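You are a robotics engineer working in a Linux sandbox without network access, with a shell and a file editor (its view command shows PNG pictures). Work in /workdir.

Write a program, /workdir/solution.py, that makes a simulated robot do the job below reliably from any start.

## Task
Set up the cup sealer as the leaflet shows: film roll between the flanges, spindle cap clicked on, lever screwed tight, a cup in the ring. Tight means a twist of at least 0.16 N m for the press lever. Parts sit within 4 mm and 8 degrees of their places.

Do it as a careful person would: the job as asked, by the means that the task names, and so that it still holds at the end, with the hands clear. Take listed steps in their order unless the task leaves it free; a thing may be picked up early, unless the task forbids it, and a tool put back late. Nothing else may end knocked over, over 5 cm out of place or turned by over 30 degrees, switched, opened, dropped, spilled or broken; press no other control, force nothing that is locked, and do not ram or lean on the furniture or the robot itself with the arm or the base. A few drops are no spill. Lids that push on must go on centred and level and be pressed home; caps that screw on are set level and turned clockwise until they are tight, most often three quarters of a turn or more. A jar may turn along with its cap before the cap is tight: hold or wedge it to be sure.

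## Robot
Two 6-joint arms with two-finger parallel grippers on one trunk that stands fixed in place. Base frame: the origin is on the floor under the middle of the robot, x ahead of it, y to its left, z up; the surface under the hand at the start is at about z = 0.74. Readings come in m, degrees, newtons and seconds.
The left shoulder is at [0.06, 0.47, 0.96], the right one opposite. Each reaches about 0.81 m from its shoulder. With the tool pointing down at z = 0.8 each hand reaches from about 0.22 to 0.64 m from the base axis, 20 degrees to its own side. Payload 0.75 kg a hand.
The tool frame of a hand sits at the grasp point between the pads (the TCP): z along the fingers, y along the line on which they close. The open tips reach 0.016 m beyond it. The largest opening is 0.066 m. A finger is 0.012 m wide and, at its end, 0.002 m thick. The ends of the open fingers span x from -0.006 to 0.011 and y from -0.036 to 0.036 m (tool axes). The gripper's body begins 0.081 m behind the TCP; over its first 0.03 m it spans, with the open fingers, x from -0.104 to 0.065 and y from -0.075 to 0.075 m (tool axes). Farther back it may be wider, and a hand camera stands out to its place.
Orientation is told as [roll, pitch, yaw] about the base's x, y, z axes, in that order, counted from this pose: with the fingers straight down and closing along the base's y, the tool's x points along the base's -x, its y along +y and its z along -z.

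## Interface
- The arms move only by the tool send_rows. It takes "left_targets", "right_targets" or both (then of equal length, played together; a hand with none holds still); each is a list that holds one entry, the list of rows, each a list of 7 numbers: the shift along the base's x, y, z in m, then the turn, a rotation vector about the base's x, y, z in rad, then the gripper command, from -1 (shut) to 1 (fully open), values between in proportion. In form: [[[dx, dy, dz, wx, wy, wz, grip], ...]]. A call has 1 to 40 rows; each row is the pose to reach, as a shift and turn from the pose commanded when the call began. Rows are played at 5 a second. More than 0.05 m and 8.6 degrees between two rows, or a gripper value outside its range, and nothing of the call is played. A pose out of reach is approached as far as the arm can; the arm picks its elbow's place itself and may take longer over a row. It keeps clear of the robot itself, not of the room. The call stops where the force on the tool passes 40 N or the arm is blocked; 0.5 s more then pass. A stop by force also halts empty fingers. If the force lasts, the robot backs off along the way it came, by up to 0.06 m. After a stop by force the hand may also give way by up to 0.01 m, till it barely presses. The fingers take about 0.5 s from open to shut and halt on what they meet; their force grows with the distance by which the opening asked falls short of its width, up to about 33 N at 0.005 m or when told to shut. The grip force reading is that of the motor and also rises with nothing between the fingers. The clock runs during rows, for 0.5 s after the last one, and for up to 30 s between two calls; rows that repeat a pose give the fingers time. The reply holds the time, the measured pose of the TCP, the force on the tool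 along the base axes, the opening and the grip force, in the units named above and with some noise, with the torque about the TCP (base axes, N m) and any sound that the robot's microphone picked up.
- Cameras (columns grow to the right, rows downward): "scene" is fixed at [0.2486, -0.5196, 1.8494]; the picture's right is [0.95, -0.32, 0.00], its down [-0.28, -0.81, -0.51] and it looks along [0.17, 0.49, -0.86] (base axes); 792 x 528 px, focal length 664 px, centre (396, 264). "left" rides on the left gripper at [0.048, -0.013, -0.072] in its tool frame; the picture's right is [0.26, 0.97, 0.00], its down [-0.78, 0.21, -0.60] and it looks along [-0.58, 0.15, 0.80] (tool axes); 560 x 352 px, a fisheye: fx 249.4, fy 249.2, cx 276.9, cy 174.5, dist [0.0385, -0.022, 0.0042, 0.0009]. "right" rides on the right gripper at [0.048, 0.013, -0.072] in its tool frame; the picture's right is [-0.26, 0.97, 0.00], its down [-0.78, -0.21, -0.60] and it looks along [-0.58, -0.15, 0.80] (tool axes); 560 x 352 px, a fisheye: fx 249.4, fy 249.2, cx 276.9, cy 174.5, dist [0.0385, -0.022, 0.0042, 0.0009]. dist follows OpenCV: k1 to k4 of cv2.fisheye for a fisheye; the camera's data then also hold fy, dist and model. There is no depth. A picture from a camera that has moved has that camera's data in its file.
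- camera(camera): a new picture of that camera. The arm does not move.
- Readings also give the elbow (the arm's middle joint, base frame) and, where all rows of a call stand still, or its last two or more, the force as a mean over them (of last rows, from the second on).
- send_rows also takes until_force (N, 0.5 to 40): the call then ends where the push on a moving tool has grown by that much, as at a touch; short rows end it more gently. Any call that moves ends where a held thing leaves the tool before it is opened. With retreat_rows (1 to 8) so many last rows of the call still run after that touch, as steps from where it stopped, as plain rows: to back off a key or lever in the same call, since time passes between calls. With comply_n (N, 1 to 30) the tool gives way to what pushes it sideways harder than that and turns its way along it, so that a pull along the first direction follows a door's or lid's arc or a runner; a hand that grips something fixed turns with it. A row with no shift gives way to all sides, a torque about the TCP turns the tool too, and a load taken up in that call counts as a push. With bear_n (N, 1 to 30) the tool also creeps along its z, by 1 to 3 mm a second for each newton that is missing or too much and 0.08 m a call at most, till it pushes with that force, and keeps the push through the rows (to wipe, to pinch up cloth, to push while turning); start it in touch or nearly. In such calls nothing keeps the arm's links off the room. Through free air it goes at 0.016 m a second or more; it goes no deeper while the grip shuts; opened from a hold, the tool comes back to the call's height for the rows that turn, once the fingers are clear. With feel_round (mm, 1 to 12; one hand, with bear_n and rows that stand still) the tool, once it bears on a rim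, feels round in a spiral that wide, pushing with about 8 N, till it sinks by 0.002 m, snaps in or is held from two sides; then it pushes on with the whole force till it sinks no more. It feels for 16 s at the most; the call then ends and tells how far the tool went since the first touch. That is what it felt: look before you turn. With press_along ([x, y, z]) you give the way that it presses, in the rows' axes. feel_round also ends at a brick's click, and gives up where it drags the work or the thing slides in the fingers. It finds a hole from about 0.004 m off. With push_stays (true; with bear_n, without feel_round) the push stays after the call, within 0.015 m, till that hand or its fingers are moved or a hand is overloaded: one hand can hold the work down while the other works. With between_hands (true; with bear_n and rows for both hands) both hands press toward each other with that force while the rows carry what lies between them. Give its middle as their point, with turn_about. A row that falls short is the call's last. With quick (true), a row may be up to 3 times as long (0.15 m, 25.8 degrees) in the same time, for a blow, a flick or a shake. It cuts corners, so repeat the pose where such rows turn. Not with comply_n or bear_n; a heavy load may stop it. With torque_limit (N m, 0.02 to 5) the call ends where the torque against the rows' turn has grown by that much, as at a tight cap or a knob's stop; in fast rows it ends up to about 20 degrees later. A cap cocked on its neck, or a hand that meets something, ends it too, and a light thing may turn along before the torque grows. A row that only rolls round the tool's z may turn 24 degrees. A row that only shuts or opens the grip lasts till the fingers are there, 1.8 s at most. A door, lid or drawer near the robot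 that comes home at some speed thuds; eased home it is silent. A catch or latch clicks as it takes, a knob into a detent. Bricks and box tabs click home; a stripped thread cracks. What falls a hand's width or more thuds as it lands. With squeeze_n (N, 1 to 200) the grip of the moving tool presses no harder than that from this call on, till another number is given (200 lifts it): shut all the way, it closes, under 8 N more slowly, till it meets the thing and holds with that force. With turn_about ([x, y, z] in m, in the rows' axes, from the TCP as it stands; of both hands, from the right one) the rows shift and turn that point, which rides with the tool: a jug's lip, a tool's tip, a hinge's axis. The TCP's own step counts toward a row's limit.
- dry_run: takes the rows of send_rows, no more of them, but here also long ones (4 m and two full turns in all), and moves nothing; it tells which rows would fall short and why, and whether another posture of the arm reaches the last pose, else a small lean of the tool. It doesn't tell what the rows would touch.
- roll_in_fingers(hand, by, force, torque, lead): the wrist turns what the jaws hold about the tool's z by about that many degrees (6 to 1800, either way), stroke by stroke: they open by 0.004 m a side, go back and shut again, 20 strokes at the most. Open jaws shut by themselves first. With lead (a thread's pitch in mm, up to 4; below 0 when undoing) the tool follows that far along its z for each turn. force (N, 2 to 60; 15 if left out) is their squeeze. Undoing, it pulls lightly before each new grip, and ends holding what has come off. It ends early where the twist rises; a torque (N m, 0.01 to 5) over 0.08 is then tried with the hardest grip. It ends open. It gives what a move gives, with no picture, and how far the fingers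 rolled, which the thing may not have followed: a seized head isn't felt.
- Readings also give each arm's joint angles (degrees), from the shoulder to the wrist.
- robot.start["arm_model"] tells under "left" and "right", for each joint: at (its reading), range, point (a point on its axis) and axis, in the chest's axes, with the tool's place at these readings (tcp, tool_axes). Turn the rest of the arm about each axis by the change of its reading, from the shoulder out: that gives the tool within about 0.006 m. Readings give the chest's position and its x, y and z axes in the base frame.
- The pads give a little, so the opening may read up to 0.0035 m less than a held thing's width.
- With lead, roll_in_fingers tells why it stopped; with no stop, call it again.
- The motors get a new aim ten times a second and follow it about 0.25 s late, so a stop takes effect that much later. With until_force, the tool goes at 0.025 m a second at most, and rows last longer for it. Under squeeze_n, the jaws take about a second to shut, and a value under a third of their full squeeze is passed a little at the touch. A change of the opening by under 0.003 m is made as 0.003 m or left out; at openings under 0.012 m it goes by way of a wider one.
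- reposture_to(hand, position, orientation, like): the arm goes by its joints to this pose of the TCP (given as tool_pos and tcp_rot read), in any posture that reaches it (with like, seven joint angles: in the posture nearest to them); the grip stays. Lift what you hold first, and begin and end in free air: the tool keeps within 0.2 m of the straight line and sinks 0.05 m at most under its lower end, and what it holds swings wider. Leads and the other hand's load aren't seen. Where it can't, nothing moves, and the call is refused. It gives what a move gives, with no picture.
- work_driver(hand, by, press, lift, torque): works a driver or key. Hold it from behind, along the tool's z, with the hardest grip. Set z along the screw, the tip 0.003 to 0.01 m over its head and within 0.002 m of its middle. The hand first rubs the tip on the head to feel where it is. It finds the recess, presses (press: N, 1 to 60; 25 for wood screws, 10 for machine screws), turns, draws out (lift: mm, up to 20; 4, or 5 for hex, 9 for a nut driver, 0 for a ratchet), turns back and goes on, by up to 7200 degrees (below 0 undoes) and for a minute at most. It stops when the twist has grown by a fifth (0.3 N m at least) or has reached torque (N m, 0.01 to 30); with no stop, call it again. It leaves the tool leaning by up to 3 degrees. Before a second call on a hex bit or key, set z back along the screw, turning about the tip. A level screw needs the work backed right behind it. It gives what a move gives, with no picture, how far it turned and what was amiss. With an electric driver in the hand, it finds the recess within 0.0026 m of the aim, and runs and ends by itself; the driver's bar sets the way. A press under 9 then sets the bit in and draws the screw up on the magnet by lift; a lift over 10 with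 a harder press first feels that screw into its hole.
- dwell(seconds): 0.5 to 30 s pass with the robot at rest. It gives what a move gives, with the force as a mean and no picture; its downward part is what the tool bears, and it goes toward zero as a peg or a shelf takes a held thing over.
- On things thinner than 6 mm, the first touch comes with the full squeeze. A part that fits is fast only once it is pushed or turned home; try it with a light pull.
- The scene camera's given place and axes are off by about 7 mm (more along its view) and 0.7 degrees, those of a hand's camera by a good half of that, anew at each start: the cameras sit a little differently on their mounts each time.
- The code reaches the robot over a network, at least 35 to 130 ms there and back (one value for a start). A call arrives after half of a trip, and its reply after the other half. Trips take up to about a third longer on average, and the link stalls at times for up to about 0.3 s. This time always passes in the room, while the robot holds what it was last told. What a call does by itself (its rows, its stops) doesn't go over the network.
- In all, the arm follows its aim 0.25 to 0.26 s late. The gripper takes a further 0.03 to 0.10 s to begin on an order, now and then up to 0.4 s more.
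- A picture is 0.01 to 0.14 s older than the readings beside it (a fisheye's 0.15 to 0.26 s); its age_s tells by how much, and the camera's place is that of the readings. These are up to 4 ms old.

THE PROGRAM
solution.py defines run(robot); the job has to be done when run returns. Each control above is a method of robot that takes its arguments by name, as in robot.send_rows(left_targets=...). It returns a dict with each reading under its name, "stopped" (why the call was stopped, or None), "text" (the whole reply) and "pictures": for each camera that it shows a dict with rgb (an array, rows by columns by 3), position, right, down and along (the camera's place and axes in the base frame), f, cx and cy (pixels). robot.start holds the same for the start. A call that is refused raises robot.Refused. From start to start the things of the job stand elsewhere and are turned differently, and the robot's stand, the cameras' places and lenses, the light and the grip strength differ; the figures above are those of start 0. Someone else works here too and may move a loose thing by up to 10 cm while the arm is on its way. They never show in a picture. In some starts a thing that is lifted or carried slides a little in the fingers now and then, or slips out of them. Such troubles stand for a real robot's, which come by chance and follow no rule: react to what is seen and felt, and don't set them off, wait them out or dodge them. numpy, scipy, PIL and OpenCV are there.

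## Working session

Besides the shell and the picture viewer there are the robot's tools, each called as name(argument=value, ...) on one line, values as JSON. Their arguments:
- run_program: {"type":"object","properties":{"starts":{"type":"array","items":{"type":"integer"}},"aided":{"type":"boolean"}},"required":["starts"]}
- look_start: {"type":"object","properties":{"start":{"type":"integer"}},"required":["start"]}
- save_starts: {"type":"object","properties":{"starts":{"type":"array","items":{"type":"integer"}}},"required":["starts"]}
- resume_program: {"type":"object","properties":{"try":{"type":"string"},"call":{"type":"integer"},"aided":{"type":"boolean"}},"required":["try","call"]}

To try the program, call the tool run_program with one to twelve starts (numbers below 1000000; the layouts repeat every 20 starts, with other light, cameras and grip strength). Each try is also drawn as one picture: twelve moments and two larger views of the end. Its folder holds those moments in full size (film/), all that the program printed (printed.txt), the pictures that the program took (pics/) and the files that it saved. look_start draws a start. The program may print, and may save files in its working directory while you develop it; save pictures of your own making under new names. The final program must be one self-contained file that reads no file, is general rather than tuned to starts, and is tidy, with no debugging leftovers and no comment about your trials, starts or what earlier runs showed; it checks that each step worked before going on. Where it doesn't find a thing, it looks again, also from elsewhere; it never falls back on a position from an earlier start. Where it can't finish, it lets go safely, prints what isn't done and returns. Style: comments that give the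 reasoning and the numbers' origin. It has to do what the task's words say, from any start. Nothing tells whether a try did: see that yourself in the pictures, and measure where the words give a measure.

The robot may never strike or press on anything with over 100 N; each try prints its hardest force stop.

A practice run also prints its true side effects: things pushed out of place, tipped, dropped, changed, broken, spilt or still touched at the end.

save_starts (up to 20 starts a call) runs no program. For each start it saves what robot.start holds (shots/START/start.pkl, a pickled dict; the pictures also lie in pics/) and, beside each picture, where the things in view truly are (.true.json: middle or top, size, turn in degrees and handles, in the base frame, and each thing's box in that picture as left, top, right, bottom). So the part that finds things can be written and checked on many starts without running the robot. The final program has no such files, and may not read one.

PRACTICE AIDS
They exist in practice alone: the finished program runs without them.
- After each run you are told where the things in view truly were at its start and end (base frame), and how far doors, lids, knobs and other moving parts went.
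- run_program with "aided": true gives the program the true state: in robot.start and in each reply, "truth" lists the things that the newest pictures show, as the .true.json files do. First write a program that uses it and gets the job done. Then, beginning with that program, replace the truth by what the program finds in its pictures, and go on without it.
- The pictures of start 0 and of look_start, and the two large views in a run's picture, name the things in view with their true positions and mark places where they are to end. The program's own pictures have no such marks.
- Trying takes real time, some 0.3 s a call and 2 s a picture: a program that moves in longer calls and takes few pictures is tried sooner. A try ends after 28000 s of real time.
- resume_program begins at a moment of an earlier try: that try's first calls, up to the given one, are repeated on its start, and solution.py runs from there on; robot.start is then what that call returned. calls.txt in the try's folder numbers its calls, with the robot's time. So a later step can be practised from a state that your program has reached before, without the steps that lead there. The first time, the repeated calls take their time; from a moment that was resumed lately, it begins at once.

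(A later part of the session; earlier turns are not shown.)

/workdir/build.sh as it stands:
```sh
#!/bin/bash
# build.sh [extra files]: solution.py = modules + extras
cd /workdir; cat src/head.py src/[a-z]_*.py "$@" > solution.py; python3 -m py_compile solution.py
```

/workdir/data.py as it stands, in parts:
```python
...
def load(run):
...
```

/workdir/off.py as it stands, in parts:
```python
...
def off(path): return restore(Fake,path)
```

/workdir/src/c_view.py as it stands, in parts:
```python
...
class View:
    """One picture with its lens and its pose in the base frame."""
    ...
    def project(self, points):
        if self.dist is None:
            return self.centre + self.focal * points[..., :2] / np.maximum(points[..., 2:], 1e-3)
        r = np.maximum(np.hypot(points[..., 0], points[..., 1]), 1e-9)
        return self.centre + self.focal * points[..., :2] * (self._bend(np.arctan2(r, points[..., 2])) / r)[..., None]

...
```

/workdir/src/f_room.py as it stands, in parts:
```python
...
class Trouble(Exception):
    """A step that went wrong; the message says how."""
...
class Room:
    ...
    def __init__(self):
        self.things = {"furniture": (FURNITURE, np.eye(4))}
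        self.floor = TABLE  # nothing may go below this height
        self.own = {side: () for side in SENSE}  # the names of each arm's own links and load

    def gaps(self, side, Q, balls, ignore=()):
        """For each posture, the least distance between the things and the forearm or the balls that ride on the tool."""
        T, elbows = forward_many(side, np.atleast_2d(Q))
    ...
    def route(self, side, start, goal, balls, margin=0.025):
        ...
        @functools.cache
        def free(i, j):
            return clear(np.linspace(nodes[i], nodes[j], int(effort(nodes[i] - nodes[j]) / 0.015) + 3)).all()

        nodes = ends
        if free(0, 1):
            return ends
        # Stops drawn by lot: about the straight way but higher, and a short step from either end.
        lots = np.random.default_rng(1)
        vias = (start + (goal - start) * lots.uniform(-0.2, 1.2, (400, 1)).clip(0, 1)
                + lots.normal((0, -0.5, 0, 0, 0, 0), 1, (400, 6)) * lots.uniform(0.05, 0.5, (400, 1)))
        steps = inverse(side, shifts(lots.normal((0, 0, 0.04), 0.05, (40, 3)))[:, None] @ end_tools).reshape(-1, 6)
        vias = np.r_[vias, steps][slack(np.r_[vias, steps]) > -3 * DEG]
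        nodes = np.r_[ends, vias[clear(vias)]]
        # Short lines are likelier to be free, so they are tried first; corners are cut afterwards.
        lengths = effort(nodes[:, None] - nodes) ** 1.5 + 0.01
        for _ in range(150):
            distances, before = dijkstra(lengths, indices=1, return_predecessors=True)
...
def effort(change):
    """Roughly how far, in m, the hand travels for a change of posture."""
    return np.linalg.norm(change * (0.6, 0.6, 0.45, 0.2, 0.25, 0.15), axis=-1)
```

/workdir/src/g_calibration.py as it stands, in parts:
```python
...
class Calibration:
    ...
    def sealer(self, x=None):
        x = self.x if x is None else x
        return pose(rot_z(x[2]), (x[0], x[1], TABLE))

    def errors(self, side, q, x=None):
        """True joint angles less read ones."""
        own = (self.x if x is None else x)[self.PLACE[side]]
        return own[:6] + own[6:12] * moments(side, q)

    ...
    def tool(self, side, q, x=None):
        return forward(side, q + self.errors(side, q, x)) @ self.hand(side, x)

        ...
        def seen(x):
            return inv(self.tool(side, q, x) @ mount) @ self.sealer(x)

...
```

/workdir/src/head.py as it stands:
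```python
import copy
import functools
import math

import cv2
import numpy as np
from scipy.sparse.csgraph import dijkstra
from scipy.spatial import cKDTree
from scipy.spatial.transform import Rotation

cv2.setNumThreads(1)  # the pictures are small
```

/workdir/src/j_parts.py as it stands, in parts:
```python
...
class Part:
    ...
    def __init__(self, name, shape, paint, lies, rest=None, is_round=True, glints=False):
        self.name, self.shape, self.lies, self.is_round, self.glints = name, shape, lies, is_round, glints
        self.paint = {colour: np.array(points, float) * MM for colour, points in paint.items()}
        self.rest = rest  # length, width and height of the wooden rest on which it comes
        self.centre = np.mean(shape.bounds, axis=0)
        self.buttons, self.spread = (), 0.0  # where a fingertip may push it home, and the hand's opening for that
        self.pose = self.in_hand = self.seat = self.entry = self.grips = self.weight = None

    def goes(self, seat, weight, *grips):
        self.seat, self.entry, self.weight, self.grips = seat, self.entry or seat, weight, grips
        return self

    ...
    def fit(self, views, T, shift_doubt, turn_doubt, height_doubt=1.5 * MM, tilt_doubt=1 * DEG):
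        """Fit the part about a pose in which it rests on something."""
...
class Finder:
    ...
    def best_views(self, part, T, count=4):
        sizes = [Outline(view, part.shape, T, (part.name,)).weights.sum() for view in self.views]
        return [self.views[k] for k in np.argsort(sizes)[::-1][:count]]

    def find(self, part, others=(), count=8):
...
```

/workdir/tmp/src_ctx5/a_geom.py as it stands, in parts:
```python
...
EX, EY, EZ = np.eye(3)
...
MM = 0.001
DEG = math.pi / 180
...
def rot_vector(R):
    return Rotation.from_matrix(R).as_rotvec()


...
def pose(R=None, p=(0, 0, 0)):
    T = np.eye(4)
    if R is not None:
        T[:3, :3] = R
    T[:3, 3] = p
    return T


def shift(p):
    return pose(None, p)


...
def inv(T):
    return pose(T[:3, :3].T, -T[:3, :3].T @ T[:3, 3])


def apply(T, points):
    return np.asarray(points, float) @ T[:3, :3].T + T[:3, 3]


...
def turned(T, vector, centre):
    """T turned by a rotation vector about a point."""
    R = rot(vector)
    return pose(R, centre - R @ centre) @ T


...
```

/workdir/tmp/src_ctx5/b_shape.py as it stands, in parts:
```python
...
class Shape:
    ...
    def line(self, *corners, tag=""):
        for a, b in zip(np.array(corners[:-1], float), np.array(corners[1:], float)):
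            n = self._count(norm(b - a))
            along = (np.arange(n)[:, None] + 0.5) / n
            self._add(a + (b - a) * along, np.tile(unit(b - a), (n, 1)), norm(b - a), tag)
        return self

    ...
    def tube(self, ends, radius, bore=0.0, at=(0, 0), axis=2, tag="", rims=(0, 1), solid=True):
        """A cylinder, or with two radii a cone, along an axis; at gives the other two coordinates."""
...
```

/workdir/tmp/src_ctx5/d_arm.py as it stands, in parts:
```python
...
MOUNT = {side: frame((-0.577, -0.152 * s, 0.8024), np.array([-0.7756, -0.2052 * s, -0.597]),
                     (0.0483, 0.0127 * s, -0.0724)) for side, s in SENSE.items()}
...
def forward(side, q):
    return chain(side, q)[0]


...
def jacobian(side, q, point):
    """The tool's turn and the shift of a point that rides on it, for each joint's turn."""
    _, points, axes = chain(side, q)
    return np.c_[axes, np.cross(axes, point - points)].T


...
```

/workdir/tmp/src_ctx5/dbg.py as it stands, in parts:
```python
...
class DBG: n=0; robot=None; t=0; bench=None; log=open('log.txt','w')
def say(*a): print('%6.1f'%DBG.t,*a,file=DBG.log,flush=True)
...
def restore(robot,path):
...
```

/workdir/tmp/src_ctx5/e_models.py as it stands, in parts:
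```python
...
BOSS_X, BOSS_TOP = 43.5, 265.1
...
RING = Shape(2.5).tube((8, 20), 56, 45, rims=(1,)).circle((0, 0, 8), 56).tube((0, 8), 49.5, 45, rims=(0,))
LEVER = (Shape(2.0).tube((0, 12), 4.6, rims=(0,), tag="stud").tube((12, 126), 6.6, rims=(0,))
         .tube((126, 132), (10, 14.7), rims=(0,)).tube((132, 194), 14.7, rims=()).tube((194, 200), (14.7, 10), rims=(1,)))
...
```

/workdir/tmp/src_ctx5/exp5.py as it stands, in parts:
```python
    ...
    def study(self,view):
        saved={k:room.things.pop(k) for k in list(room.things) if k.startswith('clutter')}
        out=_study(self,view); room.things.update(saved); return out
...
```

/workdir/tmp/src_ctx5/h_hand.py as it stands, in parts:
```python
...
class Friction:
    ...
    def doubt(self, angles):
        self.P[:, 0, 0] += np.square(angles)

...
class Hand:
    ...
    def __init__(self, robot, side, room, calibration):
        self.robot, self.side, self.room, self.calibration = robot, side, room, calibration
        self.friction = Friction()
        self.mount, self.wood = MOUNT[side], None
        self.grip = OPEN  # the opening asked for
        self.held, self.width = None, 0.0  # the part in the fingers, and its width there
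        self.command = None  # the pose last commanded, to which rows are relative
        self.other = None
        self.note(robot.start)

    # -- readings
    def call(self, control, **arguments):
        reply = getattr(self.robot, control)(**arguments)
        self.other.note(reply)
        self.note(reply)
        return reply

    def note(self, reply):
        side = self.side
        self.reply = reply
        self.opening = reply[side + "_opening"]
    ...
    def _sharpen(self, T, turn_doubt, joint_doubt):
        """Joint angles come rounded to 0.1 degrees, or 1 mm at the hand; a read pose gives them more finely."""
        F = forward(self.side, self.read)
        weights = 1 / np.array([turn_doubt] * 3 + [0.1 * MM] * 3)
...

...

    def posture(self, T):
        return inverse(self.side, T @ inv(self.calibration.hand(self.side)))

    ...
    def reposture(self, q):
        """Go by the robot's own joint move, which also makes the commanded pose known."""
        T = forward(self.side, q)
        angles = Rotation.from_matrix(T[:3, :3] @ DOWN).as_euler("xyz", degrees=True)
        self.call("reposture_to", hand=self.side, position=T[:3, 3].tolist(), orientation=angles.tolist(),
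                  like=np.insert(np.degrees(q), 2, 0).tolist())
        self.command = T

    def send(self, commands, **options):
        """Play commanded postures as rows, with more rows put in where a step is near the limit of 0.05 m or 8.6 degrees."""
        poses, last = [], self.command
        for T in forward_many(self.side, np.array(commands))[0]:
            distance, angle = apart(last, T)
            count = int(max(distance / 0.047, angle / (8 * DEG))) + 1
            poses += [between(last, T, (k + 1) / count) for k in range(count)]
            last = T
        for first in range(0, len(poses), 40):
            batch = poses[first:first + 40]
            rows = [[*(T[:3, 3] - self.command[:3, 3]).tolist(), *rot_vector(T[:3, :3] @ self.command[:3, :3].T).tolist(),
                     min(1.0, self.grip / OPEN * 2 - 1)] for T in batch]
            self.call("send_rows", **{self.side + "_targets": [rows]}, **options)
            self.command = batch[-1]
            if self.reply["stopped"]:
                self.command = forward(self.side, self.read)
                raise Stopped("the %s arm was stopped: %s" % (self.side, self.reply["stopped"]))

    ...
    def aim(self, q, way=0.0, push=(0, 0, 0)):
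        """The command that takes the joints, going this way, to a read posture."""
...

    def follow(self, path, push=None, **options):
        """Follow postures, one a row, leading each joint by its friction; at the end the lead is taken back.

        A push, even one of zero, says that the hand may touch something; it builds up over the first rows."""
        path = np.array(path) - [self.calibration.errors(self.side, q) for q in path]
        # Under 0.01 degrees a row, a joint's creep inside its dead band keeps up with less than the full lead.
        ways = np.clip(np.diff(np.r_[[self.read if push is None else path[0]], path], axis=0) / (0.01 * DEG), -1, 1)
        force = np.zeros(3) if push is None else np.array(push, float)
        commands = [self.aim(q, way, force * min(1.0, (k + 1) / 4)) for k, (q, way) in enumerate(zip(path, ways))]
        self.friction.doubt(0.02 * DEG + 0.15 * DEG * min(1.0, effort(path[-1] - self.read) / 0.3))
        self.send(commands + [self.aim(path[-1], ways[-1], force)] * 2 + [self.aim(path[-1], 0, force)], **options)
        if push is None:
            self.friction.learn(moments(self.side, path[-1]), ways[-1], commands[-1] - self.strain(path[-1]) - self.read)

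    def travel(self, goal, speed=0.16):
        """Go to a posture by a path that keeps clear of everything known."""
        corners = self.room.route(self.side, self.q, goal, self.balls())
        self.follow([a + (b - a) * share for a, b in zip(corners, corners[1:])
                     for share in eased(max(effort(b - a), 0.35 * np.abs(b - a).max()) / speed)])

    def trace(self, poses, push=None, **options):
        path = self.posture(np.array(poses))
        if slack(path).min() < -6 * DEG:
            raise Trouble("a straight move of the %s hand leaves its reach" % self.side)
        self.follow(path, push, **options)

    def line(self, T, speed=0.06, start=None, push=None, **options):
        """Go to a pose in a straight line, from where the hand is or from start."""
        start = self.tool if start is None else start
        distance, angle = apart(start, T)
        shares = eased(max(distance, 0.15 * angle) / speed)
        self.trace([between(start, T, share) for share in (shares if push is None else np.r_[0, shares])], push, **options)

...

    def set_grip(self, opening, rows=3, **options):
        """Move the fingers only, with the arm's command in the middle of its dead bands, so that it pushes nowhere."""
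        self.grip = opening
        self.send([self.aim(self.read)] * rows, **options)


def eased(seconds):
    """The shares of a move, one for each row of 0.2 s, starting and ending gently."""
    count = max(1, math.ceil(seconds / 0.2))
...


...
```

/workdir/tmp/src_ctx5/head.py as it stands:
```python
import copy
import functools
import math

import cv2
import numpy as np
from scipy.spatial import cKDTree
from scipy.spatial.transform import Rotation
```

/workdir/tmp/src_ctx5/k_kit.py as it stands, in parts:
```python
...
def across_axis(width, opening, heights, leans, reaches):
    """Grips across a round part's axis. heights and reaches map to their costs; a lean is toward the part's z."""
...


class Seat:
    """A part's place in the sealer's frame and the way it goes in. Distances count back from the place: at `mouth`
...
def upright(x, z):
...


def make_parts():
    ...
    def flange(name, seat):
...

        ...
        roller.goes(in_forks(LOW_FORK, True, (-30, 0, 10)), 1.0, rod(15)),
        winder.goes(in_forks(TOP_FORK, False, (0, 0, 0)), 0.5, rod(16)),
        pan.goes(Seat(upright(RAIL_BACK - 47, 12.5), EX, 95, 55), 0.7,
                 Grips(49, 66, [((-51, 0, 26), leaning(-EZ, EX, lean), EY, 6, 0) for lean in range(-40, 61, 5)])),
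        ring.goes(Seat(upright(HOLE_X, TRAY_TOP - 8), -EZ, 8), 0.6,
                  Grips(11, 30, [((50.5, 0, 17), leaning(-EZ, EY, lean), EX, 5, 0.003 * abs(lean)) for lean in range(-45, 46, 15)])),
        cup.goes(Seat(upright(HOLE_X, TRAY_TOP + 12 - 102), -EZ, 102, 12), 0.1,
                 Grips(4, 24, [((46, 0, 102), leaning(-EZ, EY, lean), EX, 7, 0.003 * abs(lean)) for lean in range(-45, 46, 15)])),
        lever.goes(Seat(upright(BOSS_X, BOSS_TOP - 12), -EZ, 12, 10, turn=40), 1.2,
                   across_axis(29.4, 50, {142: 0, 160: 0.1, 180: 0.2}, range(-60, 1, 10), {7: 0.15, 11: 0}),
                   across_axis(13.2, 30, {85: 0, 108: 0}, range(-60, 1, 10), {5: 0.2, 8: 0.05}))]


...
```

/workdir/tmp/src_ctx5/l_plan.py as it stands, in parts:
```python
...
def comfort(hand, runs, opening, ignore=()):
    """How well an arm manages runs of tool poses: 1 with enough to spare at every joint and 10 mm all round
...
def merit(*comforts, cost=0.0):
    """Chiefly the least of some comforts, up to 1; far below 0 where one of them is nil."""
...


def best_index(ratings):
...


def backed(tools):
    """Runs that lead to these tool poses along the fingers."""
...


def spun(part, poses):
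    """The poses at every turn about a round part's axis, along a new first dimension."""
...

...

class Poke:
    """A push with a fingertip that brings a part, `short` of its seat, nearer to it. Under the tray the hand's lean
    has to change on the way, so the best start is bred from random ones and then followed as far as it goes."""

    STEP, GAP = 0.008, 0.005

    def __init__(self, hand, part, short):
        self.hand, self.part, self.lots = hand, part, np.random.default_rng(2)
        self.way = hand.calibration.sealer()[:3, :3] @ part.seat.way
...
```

resume_program(try="023_start4", call=267, aided=true)

```text
start 4: the program ran to its end; ended at 754 s after 63 calls; force stops 0; side effects: none; picture: runs/024_start4/film.png
truly, at the start (base frame, m): orange flange middle [0.517, -0.204, 0.788], turned 78.0 degrees; orange flange middle [0.5, -0.285, 0.788], turned 78.0 degrees; film roll middle [0.371, -0.134, 0.776], turned 153.0 degrees; steel roller middle [0.636, 0.313, 0.766], turned 116.0 degrees; blue winder middle [0.565, 0.296, 0.766], turned 90.0 degrees; drip pan middle [0.334, 0.532, 0.756], turned -147.0 degrees; cup ring middle [0.324, 0.269, 0.75], turned -57.0 degrees; plastic cup middle [0.474, 0.261, 0.792], turned -80.0 degrees; spindle cap middle [0.385, -0.283, 0.768], turned -79.0 degrees; press lever middle [0.459, 0.368, 0.753], turned 140.0 degrees; roll rest middle [0.371, -0.134, 0.746], turned -118.0 degrees
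truly, at the end (base frame, m): orange flange middle [0.517, -0.204, 0.788], turned 78.0 degrees; orange flange middle [0.5, -0.285, 0.788], turned 78.0 degrees; film roll middle [0.371, -0.134, 0.776], turned 153.0 degrees; steel roller middle [0.636, 0.313, 0.766], turned 116.0 degrees; blue winder middle [0.565, 0.296, 0.766], turned 90.0 degrees; drip pan middle [0.334, 0.532, 0.756], turned -147.0 degrees; cup ring middle [0.324, 0.269, 0.75], turned -57.0 degrees; plastic cup middle [0.474, 0.261, 0.792], turned -80.0 degrees; spindle cap middle [0.385, -0.283, 0.768], turned -79.0 degrees; press lever middle [0.528, 0.05, 1.09], turned 139.0 degrees
```

```bash
cd /workdir; grep -v "grip \|SNAP\|fit f" runs/024_start4/log.txt | cut -c1-330; head -c 600 runs/024_start4/printed.txt
```

```text
 624.1      [{'name': 'press lever', 'centre': [0.528, 0.05, 1.091], 'size': [0.03, 0.03, 0.2], 'yaw': -31.0, 'tilt': 0, 'foot_top_z': [0.991, 1.191]}]
 629.9 0 lim 0.06 z 0.2 ang -37.7 F [-1.5  0.6  1.1] T [-1.  8.  0.] open 29.1  
 634.3      [{'name': 'press lever', 'centre': [0.528, 0.05, 1.091], 'size': [0.03, 0.03, 0.2], 'yaw': -73.0, 'tilt': 0, 'foot_top_z': [0.991, 1.191]}]
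 642.0 1 lim 0.10 z 0.1 ang -37.6 F [-11.9   2.7   1. ] T [-24.   5.  18.] open 28.7  
 646.3      [{'name': 'press lever', 'centre': [0.528, 0.05, 1.091], 'size': [0.03, 0.03, 0.2], 'yaw': -112.0, 'tilt': 0, 'foot_top_z': [0.991, 1.191]}]
 648.8   TEXT stopped in row 3 (left hand): the torque grew by the amount asked; the commanded pose is now the measured one
 648.8 2 lim 0.10 z -1.5 ang 4.3 F [-7.   9.2  0.9] T [  2.   2. -24.] open 28.7 stopped in row 3 (left hand): the torque grew by the amount asked; the commanded pose is now the measured one 
 652.4      [{'name': 'press lever', 'centre': [0.528, 0.05, 1.091], 'size': [0.03, 0.03, 0.2], 'yaw': -112.0, 'tilt': 0, 'foot_top_z': [0.991, 1.191]}]
 659.6 3 lim 0.15 z 13.9 ang -37.1 F [-2.8 -2.3 -0.9] T [-21.   8.  31.] open 28.7  
 663.8      [{'name': 'press lever', 'centre': [0.528, 0.05, 1.09], 'size': [0.03, 0.03, 0.2], 'yaw': -154.0, 'tilt': 0, 'foot_top_z': [0.99, 1.19]}]
 671.1 4 lim 0.15 z 14.5 ang -37.3 F [-5.2  2.4  2.8] T [-28.  16.  21.] open 28.7  
 675.3      [{'name': 'press lever', 'centre': [0.528, 0.05, 1.09], 'size': [0.03, 0.03, 0.2], 'yaw': 163.0, 'tilt': 0, 'foot_top_z': [0.99, 1.19]}]
 683.0 5 lim 0.15 z 2.1 ang -37.7 F [-12.7   3.7  -1. ] T [-21.  -7.  35.] open 28.7  
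 687.3      [{'name': 'press lever', 'centre': [0.528, 0.05, 1.09], 'size': [0.03, 0.03, 0.2], 'yaw': 139.0, 'tilt': 0, 'foot_top_z': [0.99, 1.19]}]
 693.5 6 lim 0.15 z -3.0 ang -37.9 F [-12.6   4.9   0.6] T [-20.  -1.  10.] open 28.7  
 697.7      [{'name': 'press lever', 'centre': [0.528, 0.05, 1.09], 'size': [0.03, 0.03, 0.2], 'yaw': 139.0, 'tilt': 0, 'foot_top_z': [0.99, 1.19]}]
 703.5 7 lim 0.20 z -0.5 ang -38.0 F [ 8.  -4.3  4.6] T [13.  1. 12.] open 28.7  
 707.7      [{'name': 'press lever', 'centre': [0.528, 0.05, 1.09], 'size': [0.03, 0.03, 0.2], 'yaw': 139.0, 'tilt': 0, 'foot_top_z': [0.99, 1.19]}]
 712.7   TEXT stopped in row 10 (left hand): the torque grew by the amount asked; the commanded pose is now the measured one
 712.7 8 lim 0.20 z -0.9 ang -18.4 F [3.4 0.8 3.8] T [  8.  -4. -32.] open 28.9 stopped in row 10 (left hand): the torque grew by the amount asked; the commanded pose is now the measured one 
 716.6      [{'name': 'press lever', 'centre': [0.528, 0.05, 1.09], 'size': [0.03, 0.03, 0.2], 'yaw': 139.0, 'tilt': 0, 'foot_top_z': [0.99, 1.19]}]
 724.3 9 lim 0.25 z 0.6 ang -37.9 F [-7.9  1.6  0.8] T [-12.   2.  25.] open 28.7  
 728.6      [{'name': 'press lever', 'centre': [0.528, 0.05, 1.09], 'size': [0.03, 0.03, 0.2], 'yaw': 139.0, 'tilt': 0, 'foot_top_z': [0.99, 1.19]}]
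 734.8 10 lim 0.10 z -0.1 ang -37.8 F [-5.   1.9  1. ] T [-13.  -2.  18.] open 28.7  
 739.1      [{'name': 'press lever', 'centre': [0.528, 0.05, 1.09], 'size': [0.03, 0.03, 0.2], 'yaw': 139.0, 'tilt': 0, 'foot_top_z': [0.99, 1.19]}]
 746.0 11 lim 0.06 z -0.8 ang -38.0 F [-5.1  1.7 -0.2] T [-12.  -3.  46.] open 28.7  
 750.3      [{'name': 'press lever', 'centre': [0.528, 0.05, 1.09], 'size': [0.03, 0.03, 0.2], 'yaw': 139.0, 'tilt': 0, 'foot_top_z': [0.99, 1.19]}]
 754.2   line l err [-1.5 -0.5  0.9] F [-1.2  0.  -2. ] q [32.  4. 99. 98. 22. 77.]
```

```bash
cd /workdir; ls runs/023_start4/pics | head -30; python3 - <<'EOF'
import glob,cv2,numpy as np
fs=sorted(glob.glob('runs/023_start4/pics/*left.png'))[-10:]
ims=[cv2.imread(f)[::-1,::-1] for f in fs[:6]]
print(ims[0].shape)
big=ims[0]
cr=[cv2.resize(i[60:260,200:400],None,fx=2,fy=2,interpolation=cv2.INTER_CUBIC) for i in ims]
cv2.imwrite('tmp/a.png',np.r_[np.concatenate(cr[:3],1),np.concatenate(cr[3:],1)])
cv2.imwrite('tmp/b.png',big)
EOF
```

```text
307_left.json
307_left.png
320_left.json
320_left.png
334_left.json
334_left.png
348_left.json
348_left.png
362_left.json
362_left.png
375_left.json
375_left.png
389_left.json
389_left.png
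403_left.json
403_left.png
416_left.json
416_left.png
430_left.json
430_left.png
(352, 560, 3)
```

View /workdir/tmp/a.png

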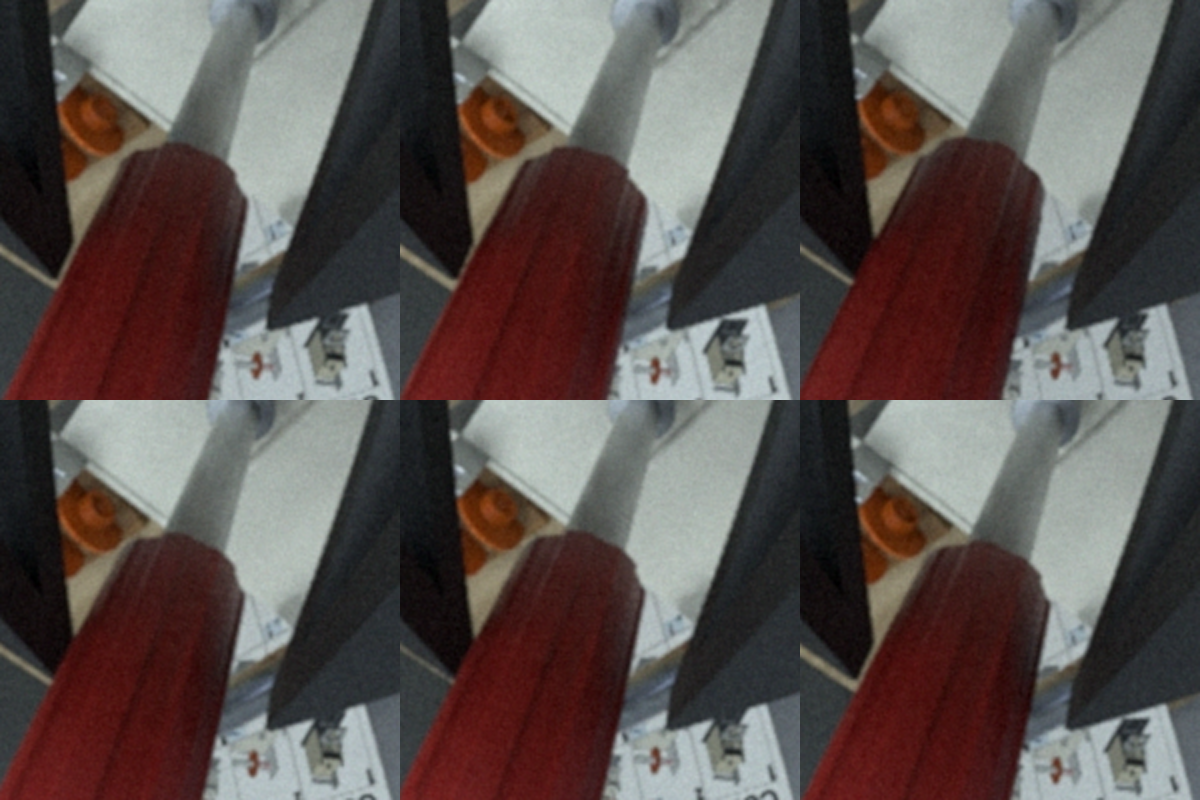

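View /workdir/tmp/b.png

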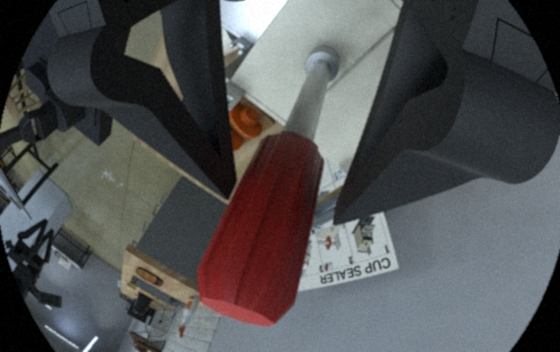

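```bash
cd /workdir; cat off.py; cat > t.py <<'EOF'
import sys,glob,json
exec(open('off.py').read())
EOF
cat data.py | head -30; cat runs/023_start4/pics/307_left.json | head -c 700
```

```text
# offline restore of a snapshot: b=off('017*/cap')
import os; os.environ['OMP_NUM_THREADS']=os.environ['OPENBLAS_NUM_THREADS']='1'
exec(open('/workdir/dev.py').read())
os.makedirs('/workdir/tmp/o',exist_ok=True); os.chdir('/workdir/tmp/o'); exec(open('/workdir/src/dbg.py').read()); os.chdir('/workdir')
class Fake: start=None; Refused=Exception
def off(path): return restore(Fake,path)
from dev import *
def run_of(s): return '%s_start%d'%('008' if s in(0,2) else '009' if s<11 else '010',s)
def load(run):
    D=pickle.load(open(f'runs/{run}/log.pkl','rb')); V=[]
    cal=Calibration(0,0,0); cal.x=D['cal']; cal.P=D['P']; S=cal.sealer(); room=Room(); room.things['sealer']=(SEALER,S); room.things['leaflet']=(LEAFLET,D['leaflet'])
    for l in D['log']:
        v=View(l['pic']); v.usable&=~finger_mask(v,l['mount'],l['opening']); v.tag=l['tag']; v.side=l['side']
        v.pose=cal.tool(l['side'],l['read'])@l['mount']; v.blockers=dict(room.things); v.doubt=np.diag(cal.LEFT_OVER); V.append(v)
    L=refit_leaflet([v for v in V if v.side=='right'],D['leaflet']); D['dl']=apart(L,D['leaflet']); D['leaflet']=L; room.things['leaflet']=(LEAFLET,L)
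    for v in V: v.blockers['leaflet']=(LEAFLET,L)
    for side in SENSE:
        vs=[v for v in V if v.side==side]; w=wood_tone(vs)
        for v in vs: v.wood=w
    return D,V,cal,room

def find_all(V):
    F=Finder(V); parts=make_parts(); found=[]
    for p in parts:
        f=F.find(p,found,12 if 'flange' in p.name else 8); p.f=f
        if f is None: continue
        p.pose=f.pose; found.append(p)
        for v in V: v.blockers[p.name]=(p.shape,p.pose)
    return parts
{"position": [0.4975, 0.117, 1.1991], "right": [-0.7598, -0.5764, 0.3008], "down": [-0.6025, 0.4502, -0.6591], "along": [0.2445, -0.682, -0.6893], "f": 249.4, "cx": 276.9, "cy": 174.5, "fy": 249.2, "dist": [0.0385, -0.022, 0.0042, 0.0009], "model": "fisheye", "age_s": 0.18}
```

```bash
cd /workdir; cat > t.py <<'EOF'
import sys,glob,json
exec(open('off.py').read())
b=off('023*/s2'); p=b.P['lever']; h=b.hands[1]; DBG.on=False
S=b.calibration.sealer()@p.seat.place
def view(f):
    d=json.load(open(f.replace('.png','.json'))); d['rgb']=np.array(Image.open(f)); v=View(d)
    for _ in range(3): h._sharpen(v.given@inv(MOUNT[h.side]),0.02*DEG,5*DEG)
    return h.study(v)
rows=[]
for f in sorted(glob.glob('runs/023_start4/pics/*left.png')):
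    v=view(f); fit=p.fit([v],S@shift((0,0,-.005)),1*MM,1*DEG,3*MM,1*DEG); T=fit.seen[0]
    eye=apply(inv(T),v.pose[:3,3]); a0=math.atan2(eye[1],eye[0])
    A=np.arange(60,170,1)*DEG if 0 else (np.round(a0/DEG/10)*10+np.arange(-70,71))*DEG
    Z=np.arange(134,192,1.)
    P=np.stack([14.7*np.cos(A)[None]+0*Z[:,None],14.7*np.sin(A)[None]+0*Z[:,None],Z[:,None]+0*A[None]],-1)*MM
    px=v.project(apply(inv(v.pose)@T,P)).astype(np.float32)
    im=cv2.remap(v.rgb,px,None,cv2.INTER_CUBIC).astype(float)
    g=np.log(im.sum(2)+10); g-=cv2.GaussianBlur(g,(0,0),6)
    print(f,round(a0/DEG), round(fit.share,2))
    rows.append(np.clip(128+g*900,0,255)[::2]); rows.append(np.tile(np.clip(128+g.mean(0)*1500,0,255),(8,1))); rows.append(np.zeros((1,141)))
cv2.imwrite('tmp/a.png',cv2.resize(np.concatenate(rows),None,fx=5,fy=2.4,interpolation=cv2.INTER_NEAREST))
EOF
python3 t.py
```

```text
runs/023_start4/pics/307_left.png 114 0.72
runs/023_start4/pics/320_left.png 113 0.7
runs/023_start4/pics/334_left.png 113 0.72
runs/023_start4/pics/348_left.png 113 0.71
runs/023_start4/pics/362_left.png 113 0.71
runs/023_start4/pics/375_left.png 114 0.69
runs/023_start4/pics/389_left.png 113 0.7
runs/023_start4/pics/403_left.png 114 0.69
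runs/023_start4/pics/416_left.png 113 0.71
runs/023_start4/pics/430_left.png 113 0.69[ WARN:0@1.942] global loadsave.cpp:1063 imwrite_ Unsupported depth image for selected encoder is fallbacked to CV_8U.
```

View /workdir/tmp/a.png

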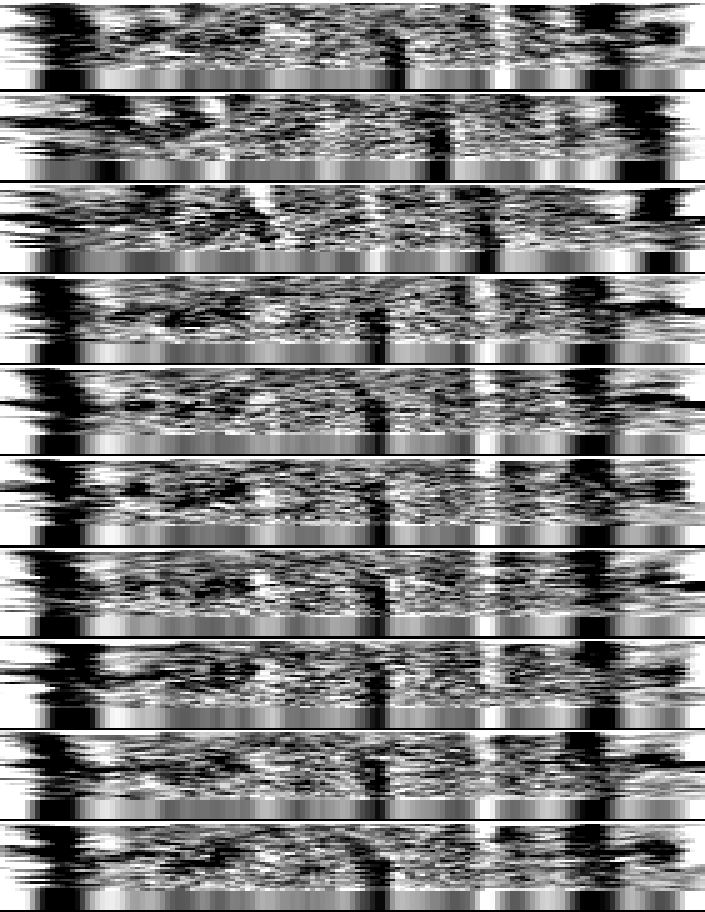

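```bash
cd /workdir; grep "SNAP s12" runs/023_start4/log.txt | cut -c1-50; cat > src/try1.py <<'EOF'
def run(robot):
    b=restore(robot,'023*/s12'); p=b.P['lever']; h=b.hands[1]
    try:
        S=b.calibration.sealer()@p.seat.place; ax=S[:3,3]; base=turned(h.tool,-EZ*5*DEG,ax)
        def at(a): return turned(base,EZ*a*DEG,ax)
        def tq(): return np.array(h.reply['left_wrist_torque'])
        def ang(): return rot_vector(h.tool[:3,:3]@base[:3,:3].T)[2]/DEG
        def state(l): say(l,'z %.1f'%((h.tool[2,3]-base[2,3])*1000),'ang %.1f'%ang(),'F',h.force,'T',(tq()*100).round(),'open %.1f'%(h.opening*1000),h.reply['left_finger_force'],h.reply['stopped'] or '',h.reply.get('heard',''))
        h.line(at(-15)); h.set_grip(0,4); T=h.tool; state('start')
        for F in (5,10,15,20,25,30,35,40):
            try: h.trace([T]*8,EZ*F)
            except Stopped: pass
            state('F %d'%F)
            if h.tool[2,3]-T[2,3]>.014: break
        T=h.tool
        for F in (0,5,10,15,20,25,30,35,40):
            try: h.trace([T]*8,-EZ*F)
            except Stopped: pass
            state('F -%d'%F)
            if h.tool[2,3]-T[2,3]<-.014: break
        h.set_grip(.045,3); h.line(h.tool@shift((0,0,-.06)))
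    except Exception:
        print(traceback.format_exc()[-700:])
EOF
./build.sh src/dbg.py src/try1.py
```

```text
 712.2 SNAP s12 call 311 wall 372 cpu 2 rss 151 MB
```

resume_program(try="023_start4", call=311)

```text
start 4: the program ran to its end; ended at 745 s after 15 calls; force stops 0; side effects: none; picture: runs/025_start4/film.png
truly, at the start (base frame, m): orange flange middle [0.517, -0.204, 0.788], turned 78.0 degrees; orange flange middle [0.5, -0.285, 0.788], turned 78.0 degrees; film roll middle [0.371, -0.134, 0.776], turned 153.0 degrees; steel roller middle [0.636, 0.313, 0.766], turned 116.0 degrees; blue winder middle [0.565, 0.296, 0.766], turned 90.0 degrees; drip pan middle [0.334, 0.532, 0.756], turned -147.0 degrees; cup ring middle [0.324, 0.269, 0.75], turned -57.0 degrees; plastic cup middle [0.474, 0.261, 0.792], turned -80.0 degrees; spindle cap middle [0.385, -0.283, 0.768], turned -79.0 degrees; press lever middle [0.459, 0.368, 0.753], turned 140.0 degrees; roll rest middle [0.371, -0.134, 0.746], turned -118.0 degrees
truly, at the end (base frame, m): orange flange middle [0.517, -0.204, 0.788], turned 78.0 degrees; orange flange middle [0.5, -0.285, 0.788], turned 78.0 degrees; film roll middle [0.371, -0.134, 0.776], turned 153.0 degrees; steel roller middle [0.636, 0.313, 0.766], turned 116.0 degrees; blue winder middle [0.565, 0.296, 0.766], turned 90.0 degrees; drip pan middle [0.334, 0.532, 0.756], turned -147.0 degrees; cup ring middle [0.324, 0.269, 0.75], turned -57.0 degrees; plastic cup middle [0.474, 0.261, 0.792], turned -80.0 degrees; spindle cap middle [0.385, -0.283, 0.768], turned -79.0 degrees; press lever middle [0.528, 0.05, 1.09], turned 139.0 degrees; winder rest middle [0.565, 0.3, 0.75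], turned -90.0 degrees; roller rest middle [0.636, 0.313, 0.75], turned -92.0 degrees
```

```bash
cd /workdir; grep -v "SNAP\|fit f" runs/025_start4/log.txt | cut -c1-230; head -c 600 runs/025_start4/printed.txt
```

```text
 715.0   line l err [-2.5  0.2 -2.3] F [-0.6  0.1 -0.6] q [27. 23. 75. 85. 47. 88.]
 716.4   grip 28.7 force 33.4
 716.4 start z -2.1 ang -15.2 F [ 2.7 -1.2 -0.2] T [-15.  -4.  -6.] open 28.7 33.4  
 719.2 F 5 z -1.8 ang -15.2 F [ 10.6  -7.1 -13.4] T [-9. 28. -1.] open 28.7 32.8  
 721.0   TEXT stops so far: 1 | stopped in row 7 (left hand): the arm was blocked; the commanded pose is now the measured one
 721.0 F 10 z -1.7 ang -15.1 F [ 5.4 -3.9 -0.2] T [ 21.  11. -17.] open 28.7 33.1 stopped in row 7 (left hand): the arm was blocked; the commanded pose is now the measured one 
 722.8   TEXT stops so far: 2 | stopped in row 6 (left hand): the arm was blocked; the commanded pose is now the measured one
 722.8 F 15 z 6.8 ang -15.0 F [ 5.6 -2.6  4.1] T [  7.  11. -32.] open 28.7 33.4 stopped in row 6 (left hand): the arm was blocked; the commanded pose is now the measured one 
 724.4   TEXT stops so far: 3 | stopped in row 6 (left hand): the arm was blocked; the commanded pose is now the measured one
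 724.4 F 20 z 6.9 ang -14.9 F [ 2.5 -2.3  0.5] T [  7.   8. -25.] open 28.7 33.5 stopped in row 6 (left hand): the arm was blocked; the commanded pose is now the measured one 
 726.1   TEXT stops so far: 4 | stopped in row 6 (left hand): the arm was blocked; the commanded pose is now the measured one
 726.1 F 25 z 10.7 ang -14.9 F [ 3.7 -1.6  0.6] T [  9.  16. -33.] open 28.7 32.5 stopped in row 6 (left hand): the arm was blocked; the commanded pose is now the measured one 
 727.6   TEXT stops so far: 5 | stopped in row 5 (left hand): the arm was blocked; the commanded pose is now the measured one
 727.6 F 30 z 10.7 ang -14.9 F [ 5.4 -2.3 -1.1] T [ 15.  15. -38.] open 28.7 33.5 stopped in row 5 (left hand): the arm was blocked; the commanded pose is now the measured one 
 729.1   TEXT stops so far: 6 | stopped in row 5 (left hand): the arm was blocked; the commanded pose is now the measured one
 729.1 F 35 z 13.6 ang -14.7 F [ 6.9 -4.5 -0.4] T [  5.   7. -32.] open 28.9 32.9 stopped in row 5 (left hand): the arm was blocked; the commanded pose is now the measured one 
 732.0   TEXT stops so far: 6
 732.0 F -0 z 13.6 ang -14.7 F [-2.2  1.8 -9.4] T [-15.  12. -17.] open 28.7 33.2  
 734.8   TEXT stops so far: 6
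 734.8 F -5 z 13.4 ang -14.6 F [-4.5  6.8  9. ] T [ 3.  4. -9.] open 28.7 32.5  
 737.6   TEXT stops so far: 6
 737.6 F -10 z 10.4 ang -14.9 F [-9.5  8.3 21.7] T [-12. -10.  10.] open 28.7 33.2  
 740.6   TEXT stops so far: 6
 740.6 F -15 z -47.7 ang -16.2 F [-1.8 -1.1 19.6] T [ 10. -32. -19.] open 12.1 32.6  
 742.0   TEXT stops so far: 6
 742.0   grip 45.1 force 0.1
 744.9   TEXT stops so far: 6
 744.9   line l err [-2.4  0.5 13.3] F [-0.5  0.5 -0.9] q [23. 19. 84. 84. 52. 86.]
```

```bash
cd /workdir; cat > src/try1.py <<'EOF'
def run(robot):
    b=restore(robot,'022*/s43'); p=b.P['lever']; h=b.hands[1]
    try:
        S=b.calibration.sealer()@p.seat.place; ax=S[:3,3]; base=turned(h.tool,-EZ*5*DEG,ax)
        def at(a): return turned(base,EZ*a*DEG,ax)
        def tq(): return np.array(h.reply['left_wrist_torque'])
        def ang(): return rot_vector(h.tool[:3,:3]@base[:3,:3].T)[2]/DEG
        def about():
            dq=(h.posture(at(ang()+.5))-h.posture(at(ang()-.5)))/DEG; F=forward('left',h.read)
            return np.r_[tq(),h.force]@jacobian('left',h.read,F[:3,3])@dq
        def state(l): say(l,'z %.1f'%((h.tool[2,3]-base[2,3])*1000),'ang %.1f'%ang(),'F',h.force,'T',(tq()*100).round(),'axis %.2f'%about(),h.reply['stopped'] or '',h.reply.get('heard',''))
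        for k in range(15):
            h.set_grip(0,3)
            path=h.posture(np.array([at(a) for a in np.linspace(5,-37,9)])); path=path-[h.calibration.errors('left',q) for q in path]
            ways=np.sign(np.diff(path,axis=0))
            h.send([h.aim(q,w) for q,w in zip(path[1:],ways)])
            state('%d'%k)
            h.held=None; h.set_grip(.042,2); a1=ang()
            h.trace([at(a1+(5-a1)*s) for s in eased(1.0)])
        h.set_grip(.045,3); h.line(h.tool@shift((0,0,-.06)))
    except Exception:
        print(traceback.format_exc()[-700:])
EOF
./build.sh src/dbg.py src/try1.py
```

```text
(no output)
```

resume_program(try="022_start4", call=254)

```text
start 4: the program ran to its end; ended at 719 s after 62 calls; force stops 0; side effects: none; picture: runs/026_start4/film.png
truly, at the start (base frame, m): orange flange middle [0.517, -0.204, 0.788], turned 78.0 degrees; orange flange middle [0.5, -0.285, 0.788], turned 78.0 degrees; film roll middle [0.371, -0.134, 0.776], turned 153.0 degrees; steel roller middle [0.636, 0.313, 0.766], turned 116.0 degrees; blue winder middle [0.565, 0.296, 0.766], turned 90.0 degrees; drip pan middle [0.334, 0.532, 0.756], turned -147.0 degrees; cup ring middle [0.324, 0.269, 0.75], turned -57.0 degrees; plastic cup middle [0.474, 0.261, 0.792], turned -80.0 degrees; spindle cap middle [0.385, -0.283, 0.768], turned -79.0 degrees; press lever middle [0.459, 0.368, 0.753], turned 140.0 degrees; roll rest middle [0.371, -0.134, 0.746], turned -118.0 degrees
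truly, at the end (base frame, m): orange flange middle [0.517, -0.204, 0.788], turned 78.0 degrees; orange flange middle [0.5, -0.285, 0.788], turned 78.0 degrees; film roll middle [0.371, -0.134, 0.776], turned 153.0 degrees; steel roller middle [0.636, 0.313, 0.766], turned 116.0 degrees; blue winder middle [0.565, 0.296, 0.766], turned 90.0 degrees; drip pan middle [0.334, 0.532, 0.756], turned -147.0 degrees; cup ring middle [0.324, 0.269, 0.75], turned -57.0 degrees; plastic cup middle [0.474, 0.261, 0.792], turned -80.0 degrees; spindle cap middle [0.385, -0.283, 0.768], turned -79.0 degrees; press lever middle [0.528, 0.05, 1.09], turned 139.0 degrees
```

```bash
cd /workdir; grep -v "SNAP\|fit f\|grip " runs/026_start4/log.txt | cut -c1-230; head -c 600 runs/026_start4/printed.txt
```

```text
 600.1 0 z 0.5 ang -36.4 F [-9.   3.1 -0.4] T [12.  9. 19.] axis 0.30  
 608.1 1 z -0.4 ang -36.5 F [-11.7   3.8   0.2] T [ 0. 14. 21.] axis 0.36  
 615.8 2 z 2.6 ang -36.3 F [-8.5  0.1  0.2] T [-22.  11.  23.] axis 0.32  
 623.4 3 z -0.4 ang -36.7 F [-12.    4.6  -0.9] T [-3. 17. 17.] axis 0.33  
 631.3 4 z -0.3 ang -36.7 F [-12.9   5.9  -0.5] T [ 6. 11. 15.] axis 0.32  
 638.9 5 z 2.4 ang -36.5 F [-8.   1.9 -0.8] T [10.  8. 19.] axis 0.27  
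 646.6 6 z -1.9 ang -36.7 F [-11.7   4.2   0.4] T [-7.  8. 19.] axis 0.36  
 654.5 7 z 0.6 ang -36.5 F [-10.7   3.3  -0.1] T [-9.  7. 42.] axis 0.54  
 662.7 8 z 2.2 ang -36.3 F [-10.6   3.8   1.2] T [-2.  3. 46.] axis 0.58  
 670.4 9 z 0.5 ang -36.5 F [-12.6   4.7  -0.1] T [-13.  15.  46.] axis 0.61  
 678.4 10 z 0.5 ang -36.5 F [-12.2   4.4  -0.4] T [-14.  10.  43.] axis 0.57  
 686.4 11 z -0.0 ang -36.5 F [-11.7   3.5   0.4] T [-9.  7. 46.] axis 0.60  
 694.1 12 z 1.1 ang -36.4 F [-12.2   4.5  -0.1] T [-4.  5. 45.] axis 0.59  
 702.6 13 z -0.7 ang -36.7 F [-11.2   3.7  -0.5] T [-5.  8. 45.] axis 0.59  
 710.4 14 z -0.7 ang -36.7 F [-12.2   4.2  -0.5] T [-15.   9.  45.] axis 0.61  
 718.8   line l err [-0.9 -1.3  0.5] F [-0.9 -0.5 -1.3] q [ 32.   5.  99. 103.  23.  73.]
```

```bash
cd /workdir; cp -r src tmp/src_ctx6a
python3 - <<'EOF'
import re
def sub(f,a,b):
    s=open(f).read(); assert s.count(a)==1,(f,a,s.count(a)); open(f,'w').write(s.replace(a,b))
H='src/h_hand.py'
sub(H,'''        self.other = None
        self.note(robot.start)
''','''        self.adrift = False  # a stop leaves that pose known only roughly
        self.other, self.sounds = None, []
        self.note(robot.start)
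''')
sub(H,'''        reply = getattr(self.robot, control)(**arguments)
        self.other.note(reply)
        self.note(reply)
        return reply
''','''        try:
            reply = getattr(self.robot, control)(**arguments)
        except self.robot.Refused as refusal:
            raise Trouble("the robot refused a move: %s" % refusal) from None
        self.other.note(reply)
        self.note(reply)
        self.sounds += [str(reply["heard"])] if reply.get("heard") else []
''')
sub(H,'''    def posture(self, T):''','''    def holds(self):
        """Whether the fingers stand at the held part's width; the pads give by up to 3.5 mm."""
        return self.held is not None and max(self.width - 0.0045, 0.2 * self.width) < self.opening < self.width + 0.004

    def posture(self, T):''')
sub(H,'''        self.command = T

''','''        self.command, self.adrift = T, False

''')
sub(H,'''                self.command = forward(self.side, self.read)
''','''                # The robot now holds the arm where it is, so its command lies above it by the sag.
                self.command, self.adrift = forward(self.side, self.aim(self.read)), True
                self.friction.doubt(0.3 * DEG)
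''')
sub(H,'''    def follow(self, path, push=None, **options):
        """Follow postures, one a row, leading each joint by its friction; at the end the lead is taken back.

        A push, even one of zero, says that the hand may touch something; it builds up over the first rows."""''',
'''    def follow(self, path, push=None, ease=True):
        """Follow postures, one a row, leading each joint by its friction; with ease the lead is then taken back.

        A push, even one of zero, says that the hand may touch something; it builds up over the first rows."""''')
sub(H,'''self.send(commands + [self.aim(path[-1], ways[-1], force)] * 2 + [self.aim(path[-1], 0, force)], **options)''',
'''self.send(commands + ([self.aim(path[-1], ways[-1], force)] * 2 + [self.aim(path[-1], 0, force)]) * ease)''')
sub(H,'''0.35 * np.abs(b - a).max()) / speed)])

    def trace(self, poses, push=None, **options):''','''0.35 * np.abs(b - a).max()) / speed)])
        if self.adrift:
            self.reposture(self.aim(self.read))
            self.friction.doubt(0.3 * DEG)

    def trace(self, poses, push=None, ease=True):''')
sub(H,'self.follow(path, push, **options)','self.follow(path, push, ease)')
sub(H,'def line(self, T, speed=0.06, start=None, push=None, **options):','def line(self, T, speed=0.06, start=None, push=None):')
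sub(H,'np.r_[0, shares])], push, **options)','np.r_[0, shares])], push)')
sub(H,'def send(self, commands, **options):','def send(self, commands):')
sub(H,'''[rows]}, **options)''','''[rows]})''')
sub(H,'def set_grip(self, opening, rows=3, **options):','def set_grip(self, opening, rows=3):')
sub(H,'''self.send([self.aim(self.read)] * rows, **options)
''','''self.send([self.aim(self.read)] * rows)

    def swing(self, T, centre, angles, push=None, ease=True):
        """Turn pose T about an upright line, clockwise from the first of two angles to the second."""
        first, last = angles
        shares = np.r_[0, eased(abs(last - first) / (40 * DEG))]
        self.trace([turned(T, -EZ * (first + (last - first) * share), centre) for share in shares], push, ease)

    def torque(self, centre):
        """What the motors give, joints' friction and all, to turn the hand clockwise about an upright line."""
        poses = np.array([turned(self.tool, -EZ * a, centre) for a in (-0.01, 0.01)])
        rates = np.diff(self.posture(poses), axis=0)[0] / 0.02
        wrench = np.r_[self.reply[self.side + "_wrist_torque"], self.force]
        return -wrench @ jacobian(self.side, self.read, forward(self.side, self.read)[:3, 3]) @ rates
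''')
F='src/f_room.py'
sub(F,'''        lots = np.random.default_rng(1)
''','''        lots = self.lots
''')
sub(F,'''links and load

''','''links and load
        self.lots = np.random.default_rng(1)

''')
sub('src/e_models.py','tube((0, 12), 4.6, rims=(0,), tag="stud").tube((12, 126), 6.6','tube((0, 15), 4.6, rims=(0,)).tube((15, 126), 6.6')
K='src/k_kit.py'
sub(K,'''        lever.goes(Seat(upright(BOSS_X, BOSS_TOP - 12), -EZ, 12, 10, turn=40), 1.2,
                   across_axis(29.4, 50, {142: 0, 160: 0.1, 180: 0.2}''','''        lever.goes(Seat(upright(BOSS_X, BOSS_TOP - 15), -EZ, 15, 9), 1.2,
                   across_axis(29.4, 50, {142: 0, 158: 0.1, 174: 0.2}''')
sub(K,'''    return [
        flange("inner''','''    # The lever's stud of 15 mm drops 6 mm into the boss before its thread begins.
    lever.entry = Seat(upright(BOSS_X, BOSS_TOP - 6), -EZ, 6, turn=40)
    cap.fastening, lever.fastening = "click", "thread"
    return [
        flange("inner''')
sub('src/j_parts.py','''        self.pose = self.in_hand = self.seat = self.entry = self.grips = self.weight = None
''','''        self.seat = self.entry = self.grips = self.weight = self.fastening = None
        self.pose = self.origin = self.in_hand = None  # where it is, where it was picked up, and its pose in the tool's frame
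''')
sub('src/l_plan.py','''class Poke:''','''def choose_stroke(hands, part):
    """The longest clockwise stroke, up to 100 degrees, with which a hand can turn a standing part by its first family of
    grips: its angle, the hand and the tool pose in the part's frame at which it begins."""
    grips, options = part.grips[0], []
    for hand in hands:
        in_part = spun(part, grips.poses)[::-1]
        tools = part.pose @ in_part
        steps = comfort(hand, np.stack([tools, np.roll(tools, -1, axis=0)], axis=2), grips.opening, (part.name,))
        steps[effort(hand.posture(tools) - hand.posture(np.roll(tools, -1, axis=0))) > 0.15] = -1  # near a wrist flip
        least = comfort(hand, backed(tools), grips.opening)
        for count in range(1, 11):
            least = np.minimum(least, np.roll(steps, 1 - count, axis=0))
            ratings = merit(least, cost=0.2 * grips.costs - 0.06 * count)
            options.append((ratings.max(), count * 10 * DEG, hand, in_part[best_index(ratings)]))
    rating, angle, hand, in_part = max(options, key=lambda option: option[0])
    if rating < -1:
        raise Trouble("neither hand can turn the %s" % part.name)
    return angle, hand, in_part


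class Poke:''')
EOF
grep -n "heard" runs/017_start2/*.txt runs/016*/log.txt | head -5 | cut -c1-250
```

```text
runs/017_start2/log.txt:190: 616.7   TEXT heard: snap
runs/017_start2/log.txt:191: 616.7 press 18 short -1.7 [ 2.6  1.6 -0.9] [ -4.7 -23.8   2.1] ['stopped', 'text', 'time', 'chest position', 'chest axes', 'heard', 'pictures']
```

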